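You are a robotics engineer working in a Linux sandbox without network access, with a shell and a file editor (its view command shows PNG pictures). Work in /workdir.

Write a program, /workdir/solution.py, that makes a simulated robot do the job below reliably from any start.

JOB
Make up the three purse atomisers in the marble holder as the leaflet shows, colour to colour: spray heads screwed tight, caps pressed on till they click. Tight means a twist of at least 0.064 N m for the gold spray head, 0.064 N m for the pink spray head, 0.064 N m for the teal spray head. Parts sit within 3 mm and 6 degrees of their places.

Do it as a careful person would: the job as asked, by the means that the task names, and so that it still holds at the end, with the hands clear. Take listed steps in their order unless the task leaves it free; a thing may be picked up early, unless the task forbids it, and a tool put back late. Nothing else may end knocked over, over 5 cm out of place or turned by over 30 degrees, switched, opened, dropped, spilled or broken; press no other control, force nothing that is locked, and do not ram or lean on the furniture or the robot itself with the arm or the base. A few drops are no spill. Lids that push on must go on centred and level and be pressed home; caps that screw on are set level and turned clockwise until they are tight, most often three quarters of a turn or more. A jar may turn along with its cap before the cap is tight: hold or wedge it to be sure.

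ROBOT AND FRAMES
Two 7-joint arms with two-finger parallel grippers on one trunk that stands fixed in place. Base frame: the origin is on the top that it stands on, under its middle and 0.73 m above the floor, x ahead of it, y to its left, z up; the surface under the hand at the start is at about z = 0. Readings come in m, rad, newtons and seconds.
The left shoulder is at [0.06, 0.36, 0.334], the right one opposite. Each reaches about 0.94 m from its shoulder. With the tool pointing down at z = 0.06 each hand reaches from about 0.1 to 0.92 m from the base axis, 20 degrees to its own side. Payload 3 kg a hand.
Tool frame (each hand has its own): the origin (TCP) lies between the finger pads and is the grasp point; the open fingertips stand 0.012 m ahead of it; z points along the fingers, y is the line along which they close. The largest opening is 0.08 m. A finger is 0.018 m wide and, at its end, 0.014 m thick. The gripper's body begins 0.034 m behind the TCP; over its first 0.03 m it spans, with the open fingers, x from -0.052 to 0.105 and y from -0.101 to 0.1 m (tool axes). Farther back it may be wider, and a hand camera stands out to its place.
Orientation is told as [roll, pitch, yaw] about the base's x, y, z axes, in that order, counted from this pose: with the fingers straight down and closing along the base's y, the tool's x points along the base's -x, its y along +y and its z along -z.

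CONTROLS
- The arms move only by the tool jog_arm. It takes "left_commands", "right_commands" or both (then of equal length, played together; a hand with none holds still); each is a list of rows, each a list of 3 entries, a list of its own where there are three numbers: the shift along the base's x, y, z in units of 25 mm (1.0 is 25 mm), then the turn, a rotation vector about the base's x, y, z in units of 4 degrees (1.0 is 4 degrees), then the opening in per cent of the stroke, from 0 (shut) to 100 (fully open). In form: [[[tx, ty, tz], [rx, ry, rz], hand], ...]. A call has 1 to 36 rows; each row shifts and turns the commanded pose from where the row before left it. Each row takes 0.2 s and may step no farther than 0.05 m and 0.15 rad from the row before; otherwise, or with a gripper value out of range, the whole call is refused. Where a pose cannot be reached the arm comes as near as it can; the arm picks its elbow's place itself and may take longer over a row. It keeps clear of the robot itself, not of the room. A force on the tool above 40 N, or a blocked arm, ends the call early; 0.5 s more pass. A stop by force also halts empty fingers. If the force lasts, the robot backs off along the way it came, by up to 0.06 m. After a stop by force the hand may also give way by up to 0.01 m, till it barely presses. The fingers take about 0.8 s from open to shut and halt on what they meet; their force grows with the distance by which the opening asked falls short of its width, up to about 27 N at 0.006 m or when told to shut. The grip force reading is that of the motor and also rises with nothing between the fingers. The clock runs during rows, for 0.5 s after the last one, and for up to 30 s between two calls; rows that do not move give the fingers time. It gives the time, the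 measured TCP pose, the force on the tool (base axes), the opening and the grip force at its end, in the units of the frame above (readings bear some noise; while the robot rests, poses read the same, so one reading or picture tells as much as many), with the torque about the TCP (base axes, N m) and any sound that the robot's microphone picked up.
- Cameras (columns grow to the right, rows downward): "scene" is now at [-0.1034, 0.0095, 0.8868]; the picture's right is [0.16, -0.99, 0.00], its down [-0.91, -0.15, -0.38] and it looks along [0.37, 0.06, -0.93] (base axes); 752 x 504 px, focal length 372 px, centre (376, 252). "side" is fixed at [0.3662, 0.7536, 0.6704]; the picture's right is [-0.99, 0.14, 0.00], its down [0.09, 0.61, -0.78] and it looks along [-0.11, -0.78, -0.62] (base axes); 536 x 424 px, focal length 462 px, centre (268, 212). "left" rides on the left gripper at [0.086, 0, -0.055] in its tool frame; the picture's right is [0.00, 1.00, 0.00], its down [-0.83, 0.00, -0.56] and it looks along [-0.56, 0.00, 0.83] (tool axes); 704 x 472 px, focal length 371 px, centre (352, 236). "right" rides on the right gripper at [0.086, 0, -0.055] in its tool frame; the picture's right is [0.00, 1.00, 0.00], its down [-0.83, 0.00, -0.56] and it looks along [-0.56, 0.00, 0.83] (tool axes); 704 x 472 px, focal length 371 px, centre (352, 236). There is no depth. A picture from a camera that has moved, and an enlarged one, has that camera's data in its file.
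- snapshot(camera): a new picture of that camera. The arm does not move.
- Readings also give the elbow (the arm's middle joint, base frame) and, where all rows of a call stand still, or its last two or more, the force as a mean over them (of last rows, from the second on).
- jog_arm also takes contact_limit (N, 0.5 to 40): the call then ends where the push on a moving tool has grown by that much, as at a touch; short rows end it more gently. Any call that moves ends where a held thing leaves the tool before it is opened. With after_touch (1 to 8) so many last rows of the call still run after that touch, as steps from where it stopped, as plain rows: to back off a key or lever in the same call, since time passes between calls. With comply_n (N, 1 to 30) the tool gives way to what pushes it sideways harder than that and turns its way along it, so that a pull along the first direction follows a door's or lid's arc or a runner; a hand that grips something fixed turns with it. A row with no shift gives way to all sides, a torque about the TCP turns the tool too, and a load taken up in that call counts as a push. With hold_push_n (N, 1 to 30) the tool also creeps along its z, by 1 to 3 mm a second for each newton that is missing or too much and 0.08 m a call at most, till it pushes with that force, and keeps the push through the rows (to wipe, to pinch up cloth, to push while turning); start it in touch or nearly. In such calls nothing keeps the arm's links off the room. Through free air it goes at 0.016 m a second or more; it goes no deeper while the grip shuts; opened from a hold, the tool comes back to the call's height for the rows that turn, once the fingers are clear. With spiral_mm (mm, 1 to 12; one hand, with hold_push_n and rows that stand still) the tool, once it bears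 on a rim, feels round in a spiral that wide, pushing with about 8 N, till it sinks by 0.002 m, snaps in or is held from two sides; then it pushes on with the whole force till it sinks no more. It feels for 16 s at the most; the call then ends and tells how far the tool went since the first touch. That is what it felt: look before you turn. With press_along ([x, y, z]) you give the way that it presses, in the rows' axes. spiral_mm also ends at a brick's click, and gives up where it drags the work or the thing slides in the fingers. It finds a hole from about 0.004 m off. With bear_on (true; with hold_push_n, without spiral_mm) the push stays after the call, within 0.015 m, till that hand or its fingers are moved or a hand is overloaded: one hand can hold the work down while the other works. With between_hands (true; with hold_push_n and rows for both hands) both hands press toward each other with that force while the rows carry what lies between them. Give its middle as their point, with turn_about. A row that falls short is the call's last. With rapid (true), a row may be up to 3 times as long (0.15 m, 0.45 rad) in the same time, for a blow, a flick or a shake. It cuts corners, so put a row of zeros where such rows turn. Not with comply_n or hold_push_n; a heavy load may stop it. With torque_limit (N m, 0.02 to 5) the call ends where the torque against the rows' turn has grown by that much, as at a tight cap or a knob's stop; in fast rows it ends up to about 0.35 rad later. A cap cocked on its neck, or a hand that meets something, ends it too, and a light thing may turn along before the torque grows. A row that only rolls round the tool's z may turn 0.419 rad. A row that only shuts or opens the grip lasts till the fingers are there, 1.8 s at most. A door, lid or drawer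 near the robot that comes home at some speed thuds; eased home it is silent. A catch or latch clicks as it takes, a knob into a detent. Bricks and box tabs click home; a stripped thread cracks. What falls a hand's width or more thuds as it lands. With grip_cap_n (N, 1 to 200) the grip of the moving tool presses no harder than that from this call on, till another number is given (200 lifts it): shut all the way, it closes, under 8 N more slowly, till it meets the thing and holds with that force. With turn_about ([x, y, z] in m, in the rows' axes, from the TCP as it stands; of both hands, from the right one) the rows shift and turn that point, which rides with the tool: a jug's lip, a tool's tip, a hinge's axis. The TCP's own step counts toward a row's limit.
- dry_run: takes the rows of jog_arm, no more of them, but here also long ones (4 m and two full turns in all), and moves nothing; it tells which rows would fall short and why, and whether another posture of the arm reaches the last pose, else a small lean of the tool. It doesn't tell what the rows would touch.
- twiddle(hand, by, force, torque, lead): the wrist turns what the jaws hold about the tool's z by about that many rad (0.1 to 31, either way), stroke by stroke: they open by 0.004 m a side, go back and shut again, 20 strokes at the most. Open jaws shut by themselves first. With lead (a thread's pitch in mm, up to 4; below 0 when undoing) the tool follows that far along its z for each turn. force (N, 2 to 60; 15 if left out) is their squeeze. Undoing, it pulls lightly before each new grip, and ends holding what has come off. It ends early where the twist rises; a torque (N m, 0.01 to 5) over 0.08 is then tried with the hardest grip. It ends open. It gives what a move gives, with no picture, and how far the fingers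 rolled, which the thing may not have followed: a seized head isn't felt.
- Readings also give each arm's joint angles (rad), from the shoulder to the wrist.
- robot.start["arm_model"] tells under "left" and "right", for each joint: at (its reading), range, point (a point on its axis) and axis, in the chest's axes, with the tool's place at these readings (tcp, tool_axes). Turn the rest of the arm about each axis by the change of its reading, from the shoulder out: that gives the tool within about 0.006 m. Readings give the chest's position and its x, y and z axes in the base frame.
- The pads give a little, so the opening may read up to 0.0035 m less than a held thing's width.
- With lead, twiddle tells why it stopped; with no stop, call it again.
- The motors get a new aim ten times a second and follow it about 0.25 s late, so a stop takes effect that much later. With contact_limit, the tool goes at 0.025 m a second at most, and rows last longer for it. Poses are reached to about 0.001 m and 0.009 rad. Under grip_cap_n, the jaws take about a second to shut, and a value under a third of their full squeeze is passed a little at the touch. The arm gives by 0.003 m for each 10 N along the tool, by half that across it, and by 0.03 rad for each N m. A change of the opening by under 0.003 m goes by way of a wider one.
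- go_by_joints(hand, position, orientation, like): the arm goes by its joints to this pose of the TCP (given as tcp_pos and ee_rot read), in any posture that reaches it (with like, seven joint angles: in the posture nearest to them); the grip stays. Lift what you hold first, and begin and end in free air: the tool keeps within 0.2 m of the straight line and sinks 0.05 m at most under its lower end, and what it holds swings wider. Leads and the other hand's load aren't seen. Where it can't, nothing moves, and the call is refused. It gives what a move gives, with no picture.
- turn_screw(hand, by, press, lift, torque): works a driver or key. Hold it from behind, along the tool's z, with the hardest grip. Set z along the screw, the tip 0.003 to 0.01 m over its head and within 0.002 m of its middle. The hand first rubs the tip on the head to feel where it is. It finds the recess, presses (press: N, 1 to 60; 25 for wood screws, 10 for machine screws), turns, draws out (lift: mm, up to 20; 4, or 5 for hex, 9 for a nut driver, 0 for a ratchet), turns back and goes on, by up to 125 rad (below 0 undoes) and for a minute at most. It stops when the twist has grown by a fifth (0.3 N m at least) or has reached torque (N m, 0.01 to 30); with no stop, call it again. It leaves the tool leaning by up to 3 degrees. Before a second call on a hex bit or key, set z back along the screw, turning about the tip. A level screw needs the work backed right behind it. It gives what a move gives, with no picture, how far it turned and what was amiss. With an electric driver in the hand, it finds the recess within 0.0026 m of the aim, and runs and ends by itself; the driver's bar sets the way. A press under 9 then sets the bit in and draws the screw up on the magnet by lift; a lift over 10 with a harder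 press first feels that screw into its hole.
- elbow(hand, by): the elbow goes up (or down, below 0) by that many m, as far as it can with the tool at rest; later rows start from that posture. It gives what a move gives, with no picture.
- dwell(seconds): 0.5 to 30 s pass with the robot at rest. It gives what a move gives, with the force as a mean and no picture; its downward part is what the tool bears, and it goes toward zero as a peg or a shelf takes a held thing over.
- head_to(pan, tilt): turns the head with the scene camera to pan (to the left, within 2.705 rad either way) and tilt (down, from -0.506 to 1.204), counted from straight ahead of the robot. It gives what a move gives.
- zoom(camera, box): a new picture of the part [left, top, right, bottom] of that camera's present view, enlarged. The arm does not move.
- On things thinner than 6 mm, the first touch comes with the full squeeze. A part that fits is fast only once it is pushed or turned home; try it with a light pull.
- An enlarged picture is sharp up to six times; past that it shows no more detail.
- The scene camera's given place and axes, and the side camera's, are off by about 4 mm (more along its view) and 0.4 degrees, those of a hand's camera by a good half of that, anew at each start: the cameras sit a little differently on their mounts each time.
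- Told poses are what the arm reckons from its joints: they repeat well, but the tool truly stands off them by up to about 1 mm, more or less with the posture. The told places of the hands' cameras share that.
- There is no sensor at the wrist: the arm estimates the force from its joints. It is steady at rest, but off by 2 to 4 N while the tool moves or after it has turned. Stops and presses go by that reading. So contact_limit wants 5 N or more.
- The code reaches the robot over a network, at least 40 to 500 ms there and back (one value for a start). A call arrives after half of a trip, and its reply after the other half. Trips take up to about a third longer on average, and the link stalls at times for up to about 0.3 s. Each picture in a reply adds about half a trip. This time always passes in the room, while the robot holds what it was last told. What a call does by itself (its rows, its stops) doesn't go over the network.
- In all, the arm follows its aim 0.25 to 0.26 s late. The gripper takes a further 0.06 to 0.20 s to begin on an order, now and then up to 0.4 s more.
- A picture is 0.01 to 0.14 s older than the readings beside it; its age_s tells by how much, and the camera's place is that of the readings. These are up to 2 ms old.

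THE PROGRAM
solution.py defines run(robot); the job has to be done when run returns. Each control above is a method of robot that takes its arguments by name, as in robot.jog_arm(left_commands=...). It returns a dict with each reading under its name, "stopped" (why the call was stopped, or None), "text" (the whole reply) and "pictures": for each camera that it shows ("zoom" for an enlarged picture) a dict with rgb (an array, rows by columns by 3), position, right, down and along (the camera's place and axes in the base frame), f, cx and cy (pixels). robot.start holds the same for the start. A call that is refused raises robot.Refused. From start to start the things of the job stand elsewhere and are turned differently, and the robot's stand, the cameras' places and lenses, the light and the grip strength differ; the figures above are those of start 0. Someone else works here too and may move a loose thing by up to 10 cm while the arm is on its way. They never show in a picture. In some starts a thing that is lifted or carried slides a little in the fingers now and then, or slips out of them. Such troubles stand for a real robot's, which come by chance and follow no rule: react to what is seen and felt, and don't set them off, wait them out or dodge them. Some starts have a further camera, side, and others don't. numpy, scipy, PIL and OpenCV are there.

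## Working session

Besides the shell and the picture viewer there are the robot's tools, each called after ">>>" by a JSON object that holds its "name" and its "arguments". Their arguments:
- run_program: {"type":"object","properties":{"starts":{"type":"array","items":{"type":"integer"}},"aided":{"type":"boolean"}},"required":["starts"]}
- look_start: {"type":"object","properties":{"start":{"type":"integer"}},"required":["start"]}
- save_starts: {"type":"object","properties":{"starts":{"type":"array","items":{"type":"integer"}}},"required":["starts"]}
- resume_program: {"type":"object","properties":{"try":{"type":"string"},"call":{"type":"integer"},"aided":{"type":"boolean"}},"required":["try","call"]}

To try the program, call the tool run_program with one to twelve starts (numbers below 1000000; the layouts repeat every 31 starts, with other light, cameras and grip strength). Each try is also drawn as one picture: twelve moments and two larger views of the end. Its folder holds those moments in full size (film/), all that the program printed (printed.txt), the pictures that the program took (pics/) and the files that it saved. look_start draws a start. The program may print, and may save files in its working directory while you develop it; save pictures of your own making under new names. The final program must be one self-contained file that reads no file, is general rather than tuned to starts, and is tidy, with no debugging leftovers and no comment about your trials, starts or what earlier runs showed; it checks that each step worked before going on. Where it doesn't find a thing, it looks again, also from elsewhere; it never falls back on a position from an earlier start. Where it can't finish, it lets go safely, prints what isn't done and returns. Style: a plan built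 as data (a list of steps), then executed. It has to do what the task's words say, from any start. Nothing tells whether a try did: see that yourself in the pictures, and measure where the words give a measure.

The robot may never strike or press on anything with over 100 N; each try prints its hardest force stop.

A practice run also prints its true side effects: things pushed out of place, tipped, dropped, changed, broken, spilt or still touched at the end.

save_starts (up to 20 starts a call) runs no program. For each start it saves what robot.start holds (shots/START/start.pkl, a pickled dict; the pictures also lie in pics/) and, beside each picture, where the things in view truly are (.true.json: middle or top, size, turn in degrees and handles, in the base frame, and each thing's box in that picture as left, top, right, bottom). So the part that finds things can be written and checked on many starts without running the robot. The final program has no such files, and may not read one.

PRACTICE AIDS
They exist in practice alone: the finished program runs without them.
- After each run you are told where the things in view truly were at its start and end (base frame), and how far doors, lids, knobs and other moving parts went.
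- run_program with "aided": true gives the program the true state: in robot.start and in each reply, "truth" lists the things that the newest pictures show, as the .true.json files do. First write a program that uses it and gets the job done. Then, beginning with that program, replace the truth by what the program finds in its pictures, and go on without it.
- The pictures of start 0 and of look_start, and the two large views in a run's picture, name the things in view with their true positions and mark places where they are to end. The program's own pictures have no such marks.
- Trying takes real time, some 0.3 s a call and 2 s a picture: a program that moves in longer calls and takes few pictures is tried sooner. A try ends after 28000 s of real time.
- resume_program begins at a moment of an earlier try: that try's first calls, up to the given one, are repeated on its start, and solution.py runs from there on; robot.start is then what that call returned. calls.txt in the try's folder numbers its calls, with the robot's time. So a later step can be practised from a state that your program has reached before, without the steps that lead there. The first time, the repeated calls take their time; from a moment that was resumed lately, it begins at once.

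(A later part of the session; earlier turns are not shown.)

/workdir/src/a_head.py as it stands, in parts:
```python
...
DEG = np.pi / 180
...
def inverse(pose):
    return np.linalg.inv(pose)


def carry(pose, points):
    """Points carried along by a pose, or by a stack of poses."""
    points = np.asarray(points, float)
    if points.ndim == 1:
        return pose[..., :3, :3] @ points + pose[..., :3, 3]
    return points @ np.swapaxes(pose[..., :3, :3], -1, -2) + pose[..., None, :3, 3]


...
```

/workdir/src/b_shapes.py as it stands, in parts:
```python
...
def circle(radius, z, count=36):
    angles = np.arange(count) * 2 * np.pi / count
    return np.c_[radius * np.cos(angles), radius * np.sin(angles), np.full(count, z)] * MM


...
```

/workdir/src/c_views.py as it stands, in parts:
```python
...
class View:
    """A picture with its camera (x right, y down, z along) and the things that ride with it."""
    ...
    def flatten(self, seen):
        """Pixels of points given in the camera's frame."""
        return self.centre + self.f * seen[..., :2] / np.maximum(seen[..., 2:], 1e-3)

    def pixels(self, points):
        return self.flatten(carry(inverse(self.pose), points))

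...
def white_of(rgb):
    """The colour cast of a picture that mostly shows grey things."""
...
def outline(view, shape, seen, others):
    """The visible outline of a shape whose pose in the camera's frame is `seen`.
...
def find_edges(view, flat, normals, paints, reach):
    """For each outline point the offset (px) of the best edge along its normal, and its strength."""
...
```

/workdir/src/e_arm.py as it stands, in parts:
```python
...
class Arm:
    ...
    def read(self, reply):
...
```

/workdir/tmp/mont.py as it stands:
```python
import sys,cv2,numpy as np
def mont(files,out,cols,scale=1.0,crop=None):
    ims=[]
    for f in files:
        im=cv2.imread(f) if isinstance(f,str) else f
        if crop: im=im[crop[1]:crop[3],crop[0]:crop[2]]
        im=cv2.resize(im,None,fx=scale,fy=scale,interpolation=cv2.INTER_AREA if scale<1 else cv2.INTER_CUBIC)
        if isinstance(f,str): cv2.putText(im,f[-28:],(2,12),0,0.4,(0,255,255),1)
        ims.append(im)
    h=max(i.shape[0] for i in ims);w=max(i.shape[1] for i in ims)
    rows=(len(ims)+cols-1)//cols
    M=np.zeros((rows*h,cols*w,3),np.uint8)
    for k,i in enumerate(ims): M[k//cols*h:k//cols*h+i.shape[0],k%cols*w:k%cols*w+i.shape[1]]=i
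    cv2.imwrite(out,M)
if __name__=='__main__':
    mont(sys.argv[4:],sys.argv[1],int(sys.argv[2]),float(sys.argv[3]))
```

>>> {"name": "run_program", "arguments": {"starts": [0,1,8,9,11,19,20,22], "aided": true}}

```text
start 0: the program ran to its end; ended at 10 s after 12 calls; force stops 0; side effects: none; picture: runs/006_start0/film.png
truly, at the start (base frame, m): marble holder middle [0.329, 0.052, 0.015], turned 131.0 degrees; gold atomiser case middle [0.154, 0.074, 0.035], turned 47.0 degrees; perfume refill middle [0.187, 0.313, 0.046], turned -90.0 degrees; pink atomiser case middle [0.274, 0.378, 0.035], turned -118.0 degrees; perfume refill middle [0.187, 0.257, 0.046], turned -90.0 degrees; teal atomiser case middle [0.397, 0.245, 0.035], turned 116.0 degrees; perfume refill middle [0.188, 0.201, 0.046], turned -90.0 degrees; gold spray head middle [0.46, -0.198, 0.012], turned 84.0 degrees; gold atomiser cap middle [0.093, -0.084, 0.019], turned 28.0 degrees; pink spray head middle [0.29, -0.337, 0.022], turned -28.0 degrees; pink atomiser cap middle [0.063, -0.201, 0.019], turned -130.0 degrees; teal spray head middle [0.126, -0.176, 0.022], turned 178.0 degrees; teal atomiser cap middle [0.411, -0.176, 0.019], turned -177.0 degrees; purse spray leaflet middle [0.556, 0.03, 0.133], turned -88.0 degrees; refill board middle [0.227, 0.257, 0.008], turned -90.0 degrees; cap board middle [0.26, -0.185, 0.006], turned -90.0 degrees
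truly, at the end (base frame, m): marble holder middle [0.329, 0.052, 0.015], turned 131.0 degrees; gold atomiser case middle [0.154, 0.074, 0.035], turned 47.0 degrees; perfume refill middle [0.187, 0.313, 0.046], turned -90.0 degrees; pink atomiser case middle [0.274, 0.378, 0.035], turned -118.0 degrees; perfume refill middle [0.187, 0.257, 0.046], turned -90.0 degrees; teal atomiser case middle [0.397, 0.245, 0.035], turned 116.0 degrees; perfume refill middle [0.188, 0.201, 0.046], turned -90.0 degrees; gold spray head middle [0.46, -0.198, 0.012], turned 84.0 degrees; gold atomiser cap middle [0.093, -0.084, 0.019], turned 28.0 degrees; pink spray head middle [0.29, -0.337, 0.022], turned -28.0 degrees; pink atomiser cap middle [0.063, -0.201, 0.019], turned -130.0 degrees; teal spray head middle [0.126, -0.176, 0.022], turned 178.0 degrees; teal atomiser cap middle [0.411, -0.176, 0.019], turned -177.0 degrees
left [ True] [-0.373 -0.672 -0.125  2.387 -0.079  1.423  0.04 ] [-0.367 -0.668 -0.126  2.384 -0.082  1.424  0.045] [0.361  0.5391 0.4499] [0.3613 0.5394 0.4499] 4.6 None time_s: 4.6
right [ True] [-0.362 -0.673 -0.133  2.387 -0.084  1.424  0.046] [-0.358 -0.674 -0.136  2.388 -0.086  1.422  0.044] [ 0.3596 -0.5399  0.4499] [ 0.3601 -0.5399  0.4499] 9.2 None time_s: 9.2
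[[609. 403.]
 [178. 328.]
 [593. 152.]
 [258. 107.]]
[(1487.3, 1060.0, 492.0), (1487.3, 308.0, 492.0), (1487.3, -444.0, 492.0), (1487.3, 1060.0, -12.0), (1487.3, 308.0, -12.0), (1487.3, -444.0, -12.0)] 16.693145513534546

start 1: the program ran to its end; ended at 10 s after 12 calls; force stops 0; side effects: none; picture: runs/006_start1/film.png
truly, at the start (base frame, m): marble holder middle [0.264, 0.021, 0.015], turned -90.0 degrees; gold atomiser case middle [0.348, 0.109, 0.035], turned -112.0 degrees; perfume refill middle [0.22, 0.321, 0.046], turned -90.0 degrees; pink atomiser case middle [0.153, 0.236, 0.035], turned -70.0 degrees; perfume refill middle [0.22, 0.265, 0.046], turned -90.0 degrees; teal atomiser case middle [0.388, 0.306, 0.035], turned 136.0 degrees; perfume refill middle [0.22, 0.209, 0.046], turned -90.0 degrees; gold spray head middle [0.357, 0.031, 0.022], turned 124.0 degrees; gold atomiser cap middle [0.049, -0.208, 0.019], turned -31.0 degrees; pink spray head middle [0.105, -0.163, 0.022], turned 169.0 degrees; pink atomiser cap middle [0.21, -0.307, 0.015], turned -151.0 degrees; teal spray head middle [0.394, -0.216, 0.022], turned 169.0 degrees; teal atomiser cap middle [0.119, 0.01, 0.019], turned -28.0 degrees; purse spray leaflet middle [0.552, 0.112, 0.133], turned -84.0 degrees; refill board middle [0.26, 0.265, 0.008], turned -90.0 degrees; cap board middle [0.26, -0.185, 0.006], turned -90.0 degrees
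truly, at the end (base frame, m): marble holder middle [0.264, 0.021, 0.015], turned -90.0 degrees; gold atomiser case middle [0.348, 0.109, 0.035], turned -112.0 degrees; perfume refill middle [0.22, 0.321, 0.046], turned -90.0 degrees; pink atomiser case middle [0.153, 0.236, 0.035], turned -70.0 degrees; perfume refill middle [0.22, 0.265, 0.046], turned -90.0 degrees; teal atomiser case middle [0.388, 0.306, 0.035], turned 136.0 degrees; perfume refill middle [0.22, 0.209, 0.046], turned -90.0 degrees; gold spray head middle [0.357, 0.031, 0.022], turned 124.0 degrees; gold atomiser cap middle [0.049, -0.208, 0.019], turned -31.0 degrees; pink spray head middle [0.105, -0.163, 0.022], turned 169.0 degrees; pink atomiser cap middle [0.21, -0.307, 0.015], turned -151.0 degrees; teal spray head middle [0.394, -0.216, 0.022], turned 169.0 degrees; teal atomiser cap middle [0.119, 0.01, 0.019], turned -28.0 degrees
left [ True] [-0.398 -0.67  -0.106  2.388 -0.067  1.422  0.028] [-0.391 -0.665 -0.108  2.384 -0.068  1.424  0.03 ] [0.3614 0.5395 0.4496] [0.3617 0.539  0.4497] 4.7 None time_s: 4.7
right [ True] [-0.262 -0.683 -0.207  2.386 -0.132  1.43   0.095] [-0.265 -0.682 -0.206  2.386 -0.129  1.429  0.091] [ 0.3596 -0.5402  0.4499] [ 0.3601 -0.54    0.4496] 9.4 None time_s: 9.4
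[[562. 361.]
 [207. 322.]
 [539. 159.]
 [264. 136.]]
[(1219.3, 1096.0, 520.0), (1219.3, 344.0, 520.0), (1219.3, -408.0, 520.0), (1219.3, 1096.0, 16.0), (1219.3, 344.0, 16.0), (1219.3, -408.0, 16.0)] 18.980571269989014

start 8: the program ran to its end; ended at 11 s after 12 calls; force stops 0; side effects: none; picture: runs/006_start8/film.png
truly, at the start (base frame, m): marble holder middle [0.33, 0.024, 0.015], turned 11.0 degrees; gold atomiser case middle [0.204, 0.217, 0.035], turned 108.0 degrees; perfume refill middle [0.344, 0.247, 0.046], turned -93.0 degrees; pink atomiser case middle [0.262, 0.335, 0.035], turned 148.0 degrees; perfume refill middle [0.341, 0.191, 0.046], turned -93.0 degrees; teal atomiser case middle [0.377, 0.343, 0.035], turned 67.0 degrees; perfume refill middle [0.338, 0.136, 0.046], turned -93.0 degrees; gold spray head middle [0.328, -0.093, 0.022], turned -58.0 degrees; gold atomiser cap middle [0.202, -0.311, 0.019], turned 2.0 degrees; pink spray head middle [0.443, -0.298, 0.022], turned 141.0 degrees; pink atomiser cap middle [0.447, -0.116, 0.019], turned 69.0 degrees; teal spray head middle [0.19, -0.134, 0.022], turned 173.0 degrees; teal atomiser cap middle [0.346, -0.374, 0.019], turned 90.0 degrees; purse spray leaflet middle [0.597, -0.121, 0.133], turned -89.0 degrees; cap board middle [0.31, -0.235, 0.006], turned -90.0 degrees; refill board middle [0.381, 0.19, 0.008], turned -93.0 degrees
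truly, at the end (base frame, m): marble holder middle [0.33, 0.024, 0.015], turned 11.0 degrees; gold atomiser case middle [0.204, 0.217, 0.035], turned 108.0 degrees; perfume refill middle [0.344, 0.247, 0.046], turned -93.0 degrees; pink atomiser case middle [0.262, 0.335, 0.035], turned 148.0 degrees; perfume refill middle [0.341, 0.191, 0.046], turned -93.0 degrees; teal atomiser case middle [0.377, 0.343, 0.035], turned 67.0 degrees; perfume refill middle [0.338, 0.136, 0.046], turned -93.0 degrees; gold spray head middle [0.328, -0.093, 0.022], turned -58.0 degrees; gold atomiser cap middle [0.202, -0.311, 0.019], turned 2.0 degrees; pink spray head middle [0.443, -0.298, 0.022], turned 141.0 degrees; pink atomiser cap middle [0.447, -0.116, 0.019], turned 69.0 degrees; teal spray head middle [0.19, -0.134, 0.022], turned 173.0 degrees; teal atomiser cap middle [0.346, -0.374, 0.019], turned 90.0 degrees
left [ True] [-0.348 -0.673 -0.144  2.387 -0.09   1.423  0.053] [-0.344 -0.674 -0.145  2.386 -0.089  1.424  0.052] [0.3609 0.5394 0.4502] [0.3606 0.539  0.4507] 5.6 None time_s: 5.6
right [ True] [-0.386 -0.671 -0.116  2.388 -0.073  1.422  0.034] [-0.382 -0.672 -0.119  2.388 -0.073  1.422  0.038] [ 0.3595 -0.5402  0.4502] [ 0.3599 -0.5397  0.4502] 9.9 None time_s: 9.9
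[[559. 406.]
 [201. 389.]
 [509. 213.]
 [261. 205.]]
[(1148.4, 1116.0, 292.0), (1148.4, 364.0, 292.0), (1148.4, -388.0, 292.0), (1148.4, 1116.0, -212.0), (1148.4, 364.0, -212.0), (1148.4, -388.0, -212.0)] 22.393142700195312

start 9: the program ran to its end; ended at 10 s after 12 calls; force stops 0; side effects: none; picture: runs/006_start9/film.png
truly, at the start (base frame, m): marble holder middle [0.364, -0.013, 0.015], turned -94.0 degrees; gold atomiser case middle [0.132, 0.001, 0.035], turned -52.0 degrees; perfume refill middle [0.243, 0.262, 0.046], turned -84.0 degrees; pink atomiser case middle [0.183, -0.107, 0.035], turned 79.0 degrees; perfume refill middle [0.248, 0.206, 0.046], turned -84.0 degrees; teal atomiser case middle [0.148, 0.234, 0.035], turned 179.0 degrees; perfume refill middle [0.253, 0.15, 0.046], turned -84.0 degrees; gold spray head middle [0.305, -0.414, 0.022], turned -59.0 degrees; gold atomiser cap middle [0.368, -0.349, 0.019], turned 20.0 degrees; pink spray head middle [0.247, 0.035, 0.022], turned 47.0 degrees; pink atomiser cap middle [0.274, -0.106, 0.019], turned -41.0 degrees; teal spray head middle [0.226, -0.384, 0.022], turned 52.0 degrees; teal atomiser cap middle [0.515, -0.225, 0.015], turned -149.0 degrees; purse spray leaflet middle [0.56, 0.035, 0.133], turned -88.0 degrees; cap board middle [0.259, -0.235, 0.006], turned -90.0 degrees
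truly, at the end (base frame, m): marble holder middle [0.364, -0.013, 0.015], turned -94.0 degrees; gold atomiser case middle [0.132, 0.001, 0.035], turned -52.0 degrees; perfume refill middle [0.243, 0.262, 0.046], turned -84.0 degrees; pink atomiser case middle [0.183, -0.107, 0.035], turned 79.0 degrees; perfume refill middle [0.248, 0.206, 0.046], turned -84.0 degrees; teal atomiser case middle [0.148, 0.234, 0.035], turned 179.0 degrees; perfume refill middle [0.253, 0.15, 0.046], turned -84.0 degrees; gold spray head middle [0.305, -0.414, 0.022], turned -59.0 degrees; gold atomiser cap middle [0.368, -0.349, 0.019], turned 20.0 degrees; pink spray head middle [0.247, 0.035, 0.022], turned 47.0 degrees; pink atomiser cap middle [0.274, -0.106, 0.019], turned -41.0 degrees; teal spray head middle [0.226, -0.384, 0.022], turned 52.0 degrees; teal atomiser cap middle [0.515, -0.225, 0.015], turned -149.0 degrees
left [ True] [-0.352 -0.673 -0.141  2.386 -0.089  1.424  0.051] [-0.347 -0.67  -0.141  2.386 -0.093  1.422  0.051] [0.361  0.54   0.4499] [0.3613 0.5397 0.4493] 5.2 None time_s: 5.2
right [ True] [-0.389 -0.67  -0.113  2.387 -0.071  1.423  0.032] [-0.384 -0.67  -0.12   2.386 -0.073  1.424  0.03 ] [ 0.3592 -0.5406  0.45  ] [ 0.3595 -0.5408  0.4498] 9.1 None time_s: 9.1
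[[567. 344.]
 [142. 429.]
 [481. 133.]
 [161. 181.]]
[(1444.6, 1216.0, 388.0), (1444.6, 464.0, 388.0), (1444.6, -288.0, 388.0), (1444.6, 1216.0, -116.0), (1444.6, 464.0, -116.0), (1444.6, -288.0, -116.0)] 18.96279239654541

start 11: the program ran to its end; ended at 10 s after 12 calls; force stops 0; side effects: none; picture: runs/006_start11/film.png
truly, at the start (base frame, m): marble holder middle [0.162, 0.051, 0.015], turned -109.0 degrees; gold atomiser case middle [0.398, 0.395, 0.035], turned 56.0 degrees; perfume refill middle [0.296, 0.324, 0.046], turned -88.0 degrees; pink atomiser case middle [0.424, 0.072, 0.035], turned -147.0 degrees; perfume refill middle [0.297, 0.268, 0.046], turned -88.0 degrees; teal atomiser case middle [0.284, 0.421, 0.035], turned 176.0 degrees; perfume refill middle [0.299, 0.212, 0.046], turned -88.0 degrees; gold spray head middle [0.372, -0.039, 0.022], turned 162.0 degrees; gold atomiser cap middle [0.358, 0.037, 0.019], turned 88.0 degrees; pink spray head middle [0.178, -0.25, 0.022], turned -99.0 degrees; pink atomiser cap middle [0.183, -0.168, 0.019], turned 11.0 degrees; teal spray head middle [0.381, -0.306, 0.022], turned 93.0 degrees; teal atomiser cap middle [0.444, -0.207, 0.015], turned -83.0 degrees; purse spray leaflet middle [0.596, 0.004, 0.133], turned -97.0 degrees; cap board middle [0.318, -0.178, 0.006], turned -86.0 degrees; refill board middle [0.337, 0.27, 0.008], turned -88.0 degrees
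truly, at the end (base frame, m): marble holder middle [0.162, 0.051, 0.015], turned -109.0 degrees; gold atomiser case middle [0.398, 0.395, 0.035], turned 56.0 degrees; perfume refill middle [0.296, 0.324, 0.046], turned -88.0 degrees; pink atomiser case middle [0.424, 0.072, 0.035], turned -147.0 degrees; perfume refill middle [0.297, 0.268, 0.046], turned -88.0 degrees; teal atomiser case middle [0.284, 0.421, 0.035], turned 176.0 degrees; perfume refill middle [0.299, 0.212, 0.046], turned -88.0 degrees; gold spray head middle [0.372, -0.039, 0.022], turned 162.0 degrees; gold atomiser cap middle [0.358, 0.037, 0.019], turned 88.0 degrees; pink spray head middle [0.178, -0.25, 0.022], turned -99.0 degrees; pink atomiser cap middle [0.183, -0.168, 0.019], turned 11.0 degrees; teal spray head middle [0.381, -0.306, 0.022], turned 93.0 degrees; teal atomiser cap middle [0.444, -0.207, 0.015], turned -83.0 degrees
left [ True] [-0.336 -0.674 -0.153  2.386 -0.096  1.424  0.058] [-0.335 -0.674 -0.154  2.386 -0.098  1.424  0.059] [0.3599 0.5405 0.45  ] [0.36   0.5404 0.4501] 4.6 None time_s: 4.6
right [ True] [-0.397 -0.67  -0.107  2.387 -0.067  1.422  0.029] [-0.393 -0.672 -0.11   2.389 -0.07   1.421  0.031] [ 0.3596 -0.5401  0.4499] [ 0.3596 -0.5399  0.45  ] 8.8 None time_s: 8.8
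[[597. 405.]
 [165. 383.]
 [547. 169.]
 [231. 158.]]
[(1437.8, 1112.0, 388.0), (1437.8, 360.0, 388.0), (1437.8, -392.0, 388.0), (1437.8, 1112.0, -116.0), (1437.8, 360.0, -116.0), (1437.8, -392.0, -116.0)] 20.292280673980713

start 19: the program ran to its end; ended at 11 s after 12 calls; force stops 0; side effects: none; picture: runs/006_start19/film.png
truly, at the start (base frame, m): marble holder middle [0.315, -0.006, 0.015], turned -12.0 degrees; gold atomiser case middle [0.378, 0.308, 0.035], turned -147.0 degrees; perfume refill middle [0.2, 0.304, 0.046], turned -87.0 degrees; pink atomiser case middle [0.223, 0.386, 0.035], turned 19.0 degrees; perfume refill middle [0.203, 0.248, 0.046], turned -87.0 degrees; teal atomiser case middle [0.364, 0.156, 0.035], turned -40.0 degrees; perfume refill middle [0.206, 0.192, 0.046], turned -87.0 degrees; gold spray head middle [0.039, -0.155, 0.013], turned -127.0 degrees; gold atomiser cap middle [0.152, -0.125, 0.019], turned 82.0 degrees; pink spray head middle [0.145, 0.016, 0.022], turned 47.0 degrees; pink atomiser cap middle [0.142, -0.253, 0.019], turned 147.0 degrees; teal spray head middle [0.099, -0.091, 0.022], turned -70.0 degrees; teal atomiser cap middle [0.214, -0.325, 0.019], turned -101.0 degrees; purse spray leaflet middle [0.555, 0.082, 0.133], turned -90.0 degrees; cap board middle [0.26, -0.185, 0.006], turned -90.0 degrees; refill board middle [0.243, 0.25, 0.008], turned -87.0 degrees
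truly, at the end (base frame, m): marble holder middle [0.315, -0.006, 0.015], turned -12.0 degrees; gold atomiser case middle [0.378, 0.308, 0.035], turned -147.0 degrees; perfume refill middle [0.2, 0.304, 0.046], turned -87.0 degrees; pink atomiser case middle [0.223, 0.386, 0.035], turned 19.0 degrees; perfume refill middle [0.203, 0.248, 0.046], turned -87.0 degrees; teal atomiser case middle [0.364, 0.156, 0.035], turned -40.0 degrees; perfume refill middle [0.206, 0.192, 0.046], turned -87.0 degrees; gold spray head middle [0.039, -0.155, 0.013], turned -127.0 degrees; gold atomiser cap middle [0.152, -0.125, 0.019], turned 82.0 degrees; pink spray head middle [0.145, 0.016, 0.022], turned 47.0 degrees; pink atomiser cap middle [0.142, -0.253, 0.019], turned 147.0 degrees; teal spray head middle [0.099, -0.091, 0.022], turned -70.0 degrees; teal atomiser cap middle [0.214, -0.325, 0.019], turned -101.0 degrees
left [ True] [-0.404 -0.669 -0.102  2.387 -0.064  1.421  0.025] [-0.396 -0.668 -0.11   2.386 -0.066  1.424  0.026] [0.3598 0.5405 0.4503] [0.3598 0.5402 0.4497] 4.2 None time_s: 4.2
right [ True] [-0.291 -0.68  -0.186  2.386 -0.117  1.428  0.081] [-0.293 -0.677 -0.182  2.386 -0.115  1.428  0.08 ] [ 0.3608 -0.5393  0.4502] [ 0.3607 -0.5391  0.4493] 9.8 None time_s: 9.8
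[[548. 323.]
 [194. 343.]
 [501. 133.]
 [224. 145.]]
[(1215.6, 1152.0, 564.0), (1215.6, 400.0, 564.0), (1215.6, -352.0, 564.0), (1215.6, 1152.0, 60.0), (1215.6, 400.0, 60.0), (1215.6, -352.0, 60.0)] 20.304342031478882

start 20: the program ran to its end; ended at 11 s after 12 calls; force stops 0; side effects: none; picture: runs/006_start20/film.png
truly, at the start (base frame, m): marble holder middle [0.332, 0.002, 0.015], turned -90.0 degrees; gold atomiser case middle [0.184, 0.118, 0.014], turned -96.0 degrees; perfume refill middle [0.252, 0.277, 0.046], turned -76.0 degrees; pink atomiser case middle [0.256, 0.328, 0.035], turned 138.0 degrees; perfume refill middle [0.265, 0.222, 0.046], turned -76.0 degrees; teal atomiser case middle [0.428, 0.027, 0.035], turned 19.0 degrees; perfume refill middle [0.278, 0.168, 0.046], turned -76.0 degrees; gold spray head middle [0.448, -0.389, 0.022], turned -141.0 degrees; gold atomiser cap middle [0.346, -0.379, 0.019], turned -87.0 degrees; pink spray head middle [0.437, -0.295, 0.022], turned 103.0 degrees; pink atomiser cap middle [0.261, -0.399, 0.019], turned -15.0 degrees; teal spray head middle [0.165, -0.063, 0.022], turned 111.0 degrees; teal atomiser cap middle [0.232, -0.082, 0.019], turned -44.0 degrees; purse spray leaflet middle [0.612, -0.074, 0.133], turned -93.0 degrees; cap board middle [0.305, -0.244, 0.006], turned -92.0 degrees
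truly, at the end (base frame, m): marble holder middle [0.332, 0.002, 0.015], turned -90.0 degrees; gold atomiser case middle [0.184, 0.118, 0.014], turned -96.0 degrees; perfume refill middle [0.252, 0.277, 0.046], turned -76.0 degrees; pink atomiser case middle [0.256, 0.328, 0.035], turned 138.0 degrees; perfume refill middle [0.265, 0.222, 0.046], turned -76.0 degrees; teal atomiser case middle [0.428, 0.027, 0.035], turned 19.0 degrees; perfume refill middle [0.278, 0.168, 0.046], turned -76.0 degrees; gold spray head middle [0.448, -0.389, 0.022], turned -141.0 degrees; gold atomiser cap middle [0.346, -0.379, 0.019], turned -87.0 degrees; pink spray head middle [0.437, -0.295, 0.022], turned 103.0 degrees; pink atomiser cap middle [0.261, -0.399, 0.019], turned -15.0 degrees; teal spray head middle [0.165, -0.063, 0.022], turned 111.0 degrees; teal atomiser cap middle [0.232, -0.082, 0.019], turned -44.0 degrees
left [ True] [-0.387 -0.67  -0.115  2.387 -0.072  1.422  0.033] [-0.377 -0.668 -0.119  2.386 -0.077  1.422  0.042] [0.3608 0.5394 0.4496] [0.3611 0.5393 0.4494] 5.0 None time_s: 5.0
right [ True] [-0.348 -0.673 -0.144  2.386 -0.09   1.424  0.053] [-0.346 -0.677 -0.147  2.388 -0.094  1.424  0.049] [ 0.3588 -0.5404  0.4502] [ 0.3589 -0.5408  0.4503] 9.8 None time_s: 9.8
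[[556. 371.]
 [211. 339.]
 [526. 178.]
 [267. 160.]]
[(1165.2, 1100.0, 452.0), (1165.2, 348.0, 452.0), (1165.2, -404.0, 452.0), (1165.2, 1100.0, -52.0), (1165.2, 348.0, -52.0), (1165.2, -404.0, -52.0)] 21.487167835235596

start 22: the program ran to its end; ended at 12 s after 12 calls; force stops 0; side effects: none; picture: runs/006_start22/film.png
truly, at the start (base frame, m): marble holder middle [0.27, 0.04, 0.015], turned -90.0 degrees; gold atomiser case middle [0.23, 0.386, 0.035], turned 135.0 degrees; perfume refill middle [0.22, 0.32, 0.046], turned -90.0 degrees; pink atomiser case middle [0.183, -0.073, 0.035], turned 57.0 degrees; perfume refill middle [0.22, 0.264, 0.046], turned -90.0 degrees; teal atomiser case middle [0.163, 0.255, 0.026], turned 0.0 degrees; perfume refill middle [0.22, 0.208, 0.046], turned -90.0 degrees; gold spray head middle [0.383, -0.28, 0.022], turned -170.0 degrees; gold atomiser cap middle [0.359, -0.039, 0.019], turned -132.0 degrees; pink spray head middle [0.114, 0.056, 0.022], turned -143.0 degrees; pink atomiser cap middle [0.186, 0.02, 0.019], turned -8.0 degrees; teal spray head middle [0.262, -0.341, 0.022], turned 75.0 degrees; teal atomiser cap middle [0.125, -0.078, 0.019], turned -1.0 degrees; purse spray leaflet middle [0.504, 0.017, 0.133], turned -89.0 degrees; refill board middle [0.26, 0.264, 0.008], turned -90.0 degrees; cap board middle [0.26, -0.185, 0.006], turned -90.0 degrees
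truly, at the end (base frame, m): marble holder middle [0.27, 0.04, 0.015], turned -90.0 degrees; gold atomiser case middle [0.23, 0.386, 0.035], turned 135.0 degrees; perfume refill middle [0.22, 0.32, 0.046], turned -90.0 degrees; pink atomiser case middle [0.183, -0.073, 0.035], turned 57.0 degrees; perfume refill middle [0.22, 0.264, 0.046], turned -90.0 degrees; teal atomiser case middle [0.163, 0.255, 0.026], turned 0.0 degrees; perfume refill middle [0.22, 0.208, 0.046], turned -90.0 degrees; gold spray head middle [0.383, -0.28, 0.022], turned -170.0 degrees; gold atomiser cap middle [0.359, -0.039, 0.019], turned -132.0 degrees; pink spray head middle [0.114, 0.056, 0.022], turned -143.0 degrees; pink atomiser cap middle [0.186, 0.02, 0.019], turned -8.0 degrees; teal spray head middle [0.262, -0.341, 0.022], turned 75.0 degrees; teal atomiser cap middle [0.125, -0.078, 0.019], turned -1.0 degrees
left [ True] [-0.405 -0.67  -0.102  2.388 -0.064  1.421  0.025] [-0.398 -0.67  -0.108  2.386 -0.065  1.422  0.028] [0.3597 0.5399 0.4506] [0.3601 0.5402 0.4508] 4.3 None time_s: 4.3
right [ True] [-0.292 -0.679 -0.185  2.387 -0.117  1.427  0.08 ] [-0.293 -0.677 -0.182  2.386 -0.117  1.426  0.084] [ 0.3612 -0.5396  0.4497] [ 0.361  -0.5395  0.4498] 10.0 None time_s: 10.0
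[[540. 337.]
 [201. 358.]
 [490. 159.]
 [234. 171.]]
[(1147.2, 1152.0, 480.0), (1147.2, 400.0, 480.0), (1147.2, -352.0, 480.0), (1147.2, 1152.0, -24.0), (1147.2, 400.0, -24.0), (1147.2, -352.0, -24.0)] 23.40669322013855
```

```bash
cd /workdir; cat > tmp/lib.py <<'E'
import sys,pickle,json,glob,time,os; sys.path.insert(0,'/workdir/tmp')
from mont import mont
exec(compile(''.join(open(f).read() for f in sorted(glob.glob('/workdir/src/[a-z]_*.py'))),'/workdir/tmp/all.py','exec'))
open('/workdir/tmp/all.py','w').write(''.join(open(f).read() for f in sorted(glob.glob('/workdir/src/[a-z]_*.py'))))
np.set_printoptions(precision=3,suppress=True,linewidth=170)
def load(f):
    j=json.load(open(f[:-4]+'.json'));j['rgb']=cv2.imread(f)[...,::-1].copy();return j
def mosaic_of(d,first=0):
    T=[load(f) for f in sorted(glob.glob(d+'/pics/*zoom.png'))];T=[t for t in T if t['rgb'].shape[1]==752][first:first+6]
    return dict(T[0],rgb=np.vstack([np.hstack([t['rgb'] for t in T[k:k+3]]) for k in (0,3)]))
def truth(s):
    out={}
    for t in sorted(glob.glob('/workdir/shots/*/pics/*.true.json')):
        if int(t.split('/')[3])%31==s%31:
            for x in json.load(open(t))['things']: out[(x['name'],round(x['centre'][1],2))]=x
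    return list(out.values())
def six(T): return np.r_[T[:3,3]*1000,Rotation.from_matrix(T[:3,:3]).as_rotvec()/DEG]
def draw(v,things,im=None,others=()):
    if im is None: im=np.clip(v.rgb[...,::-1]*1.25,0,255).astype(np.uint8).copy()
    for t in things:
        seen=inverse(v.pose)@t.pose;P,n,pa=outline(v,t.shape,seen,others)
        if t.kind in('leaflet','holder'):
            cv2.polylines(im,[cv2.convexHull(v.flatten(carry(seen,t.solids[0].corners)).astype(np.int32))],True,(0,255,255),1)
        if not len(P): continue
        fl=v.flatten(carry(seen,P));o,s=find_edges(v,fl,n,pa,3)
        for a,b,c,d in zip(fl,n,o,s):
            cv2.circle(im,tuple(np.round(a*16).astype(int)),8,(0,255,0) if d>0.035 and abs(c)<1.5 else (0,0,255),-1,cv2.LINE_AA,4)
    return im
E
cat > tmp/t1.py <<'E'
from lib import *
crops=[];H=np.zeros((400,1080,3),np.uint8)
for s in (0,1,8,9,11,19,20,22):
    p=mosaic_of(f'runs/006_start{s}');v=View(p,white=white_of(p['rgb']))
    if s==22: big=p['rgb'][...,::-1]
    a,b,l=cv2.split(v.tones);hue=np.degrees(np.arctan2(b,a));sat=np.hypot(a,b);hue[hue<-90]+=360
    line={}
    for x in truth(s):
        c=np.array(x['centre']);u=v.pixels(c).astype(int)
        if x['tilt'] or (s==8 and 'perf' in x['name'] and c[1]<0.15): crops.append(cv2.resize(p['rgb'][u[1]-50:u[1]+50,u[0]-50:u[0]+50,::-1],None,fx=3.8,fy=3.8,interpolation=cv2.INTER_CUBIC))
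        if 'leaf' in x['name'] or 'hold' in x['name'] or 'refill board'==x['name']: continue
        r=60 if 'board' in x['name'] else 18
        w=np.s_[u[1]-r:u[1]+r,u[0]-r:u[0]+r];m=sat[w]>(0.47 if 'perf' in x['name'] else 0.2)
        line.setdefault(x['name'].split()[0],[]).append(np.c_[hue[w][m],sat[w][m]*100])
    print(s,v.white,' '.join(f"{k}:h{np.percentile(np.vstack(z)[:,0],[3,97]).astype(int)}s{np.percentile(np.vstack(z)[:,1],[10,50,99]).astype(int)}" for k,z in sorted(line.items())))
mont(crops,'tmp/b.png',4)
cv2.imwrite('tmp/a.png',np.vstack([cv2.resize(big,(1520,679),interpolation=cv2.INTER_AREA),cv2.imread('tmp/b.png')]))
E
python3 tmp/t1.py
```

```text
0 [1.048 1.002 0.95 ] cap:h[31 36]s[23 25 29] gold:h[37 45]s[32 56 64] perfume:h[36 39]s[47 49 52] pink:h[-16  -3]s[30 40 49] teal:h[175 182]s[45 61 70]
1 [0.991 1.006 1.003] cap:h[31 37]s[22 24 28] gold:h[37 45]s[36 56 66] perfume:h[36 38]s[48 51 53] pink:h[-19  -6]s[34 39 72] teal:h[174 183]s[30 63 76]
8 [1.043 0.987 0.97 ] cap:h[31 35]s[23 26 29] gold:h[27 44]s[43 57 68] perfume:h[37 38]s[48 51 53] pink:h[-17  -9]s[32 38 61] teal:h[175 183]s[41 60 71]
9 [1.065 1.004 0.931] cap:h[31 37]s[23 25 29] gold:h[35 45]s[38 58 70] perfume:h[36 38]s[48 51 53] pink:h[-23  -9]s[31 36 50] teal:h[178 184]s[32 57 70]
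11 [0.968 1.012 1.021] cap:h[31 36]s[22 24 28] gold:h[38 56]s[40 53 65] perfume:h[36 38]s[48 51 53] pink:h[-17  -8]s[32 38 49] teal:h[175 183]s[47 64 75]
19 [1.016 1.011 0.972] cap:h[31 35]s[22 24 28] gold:h[39 45]s[41 58 66] perfume:h[36 38]s[47 50 52] pink:h[-20  -9]s[31 38 48] teal:h[175 184]s[36 58 70]
20 [0.994 0.992 1.014] cap:h[30 36]s[23 25 28] gold:h[39 45]s[47 58 69] perfume:h[36 39]s[47 50 52] pink:h[-18  -3]s[32 39 56] teal:h[178 185]s[35 62 71]
22 [0.975 1.015 1.01 ] cap:h[31 35]s[23 25 28] gold:h[38 45]s[36 56 67] perfume:h[37 38]s[47 49 52] pink:h[-18  -6]s[29 37 70] teal:h[179 182]s[40 68 73]
```

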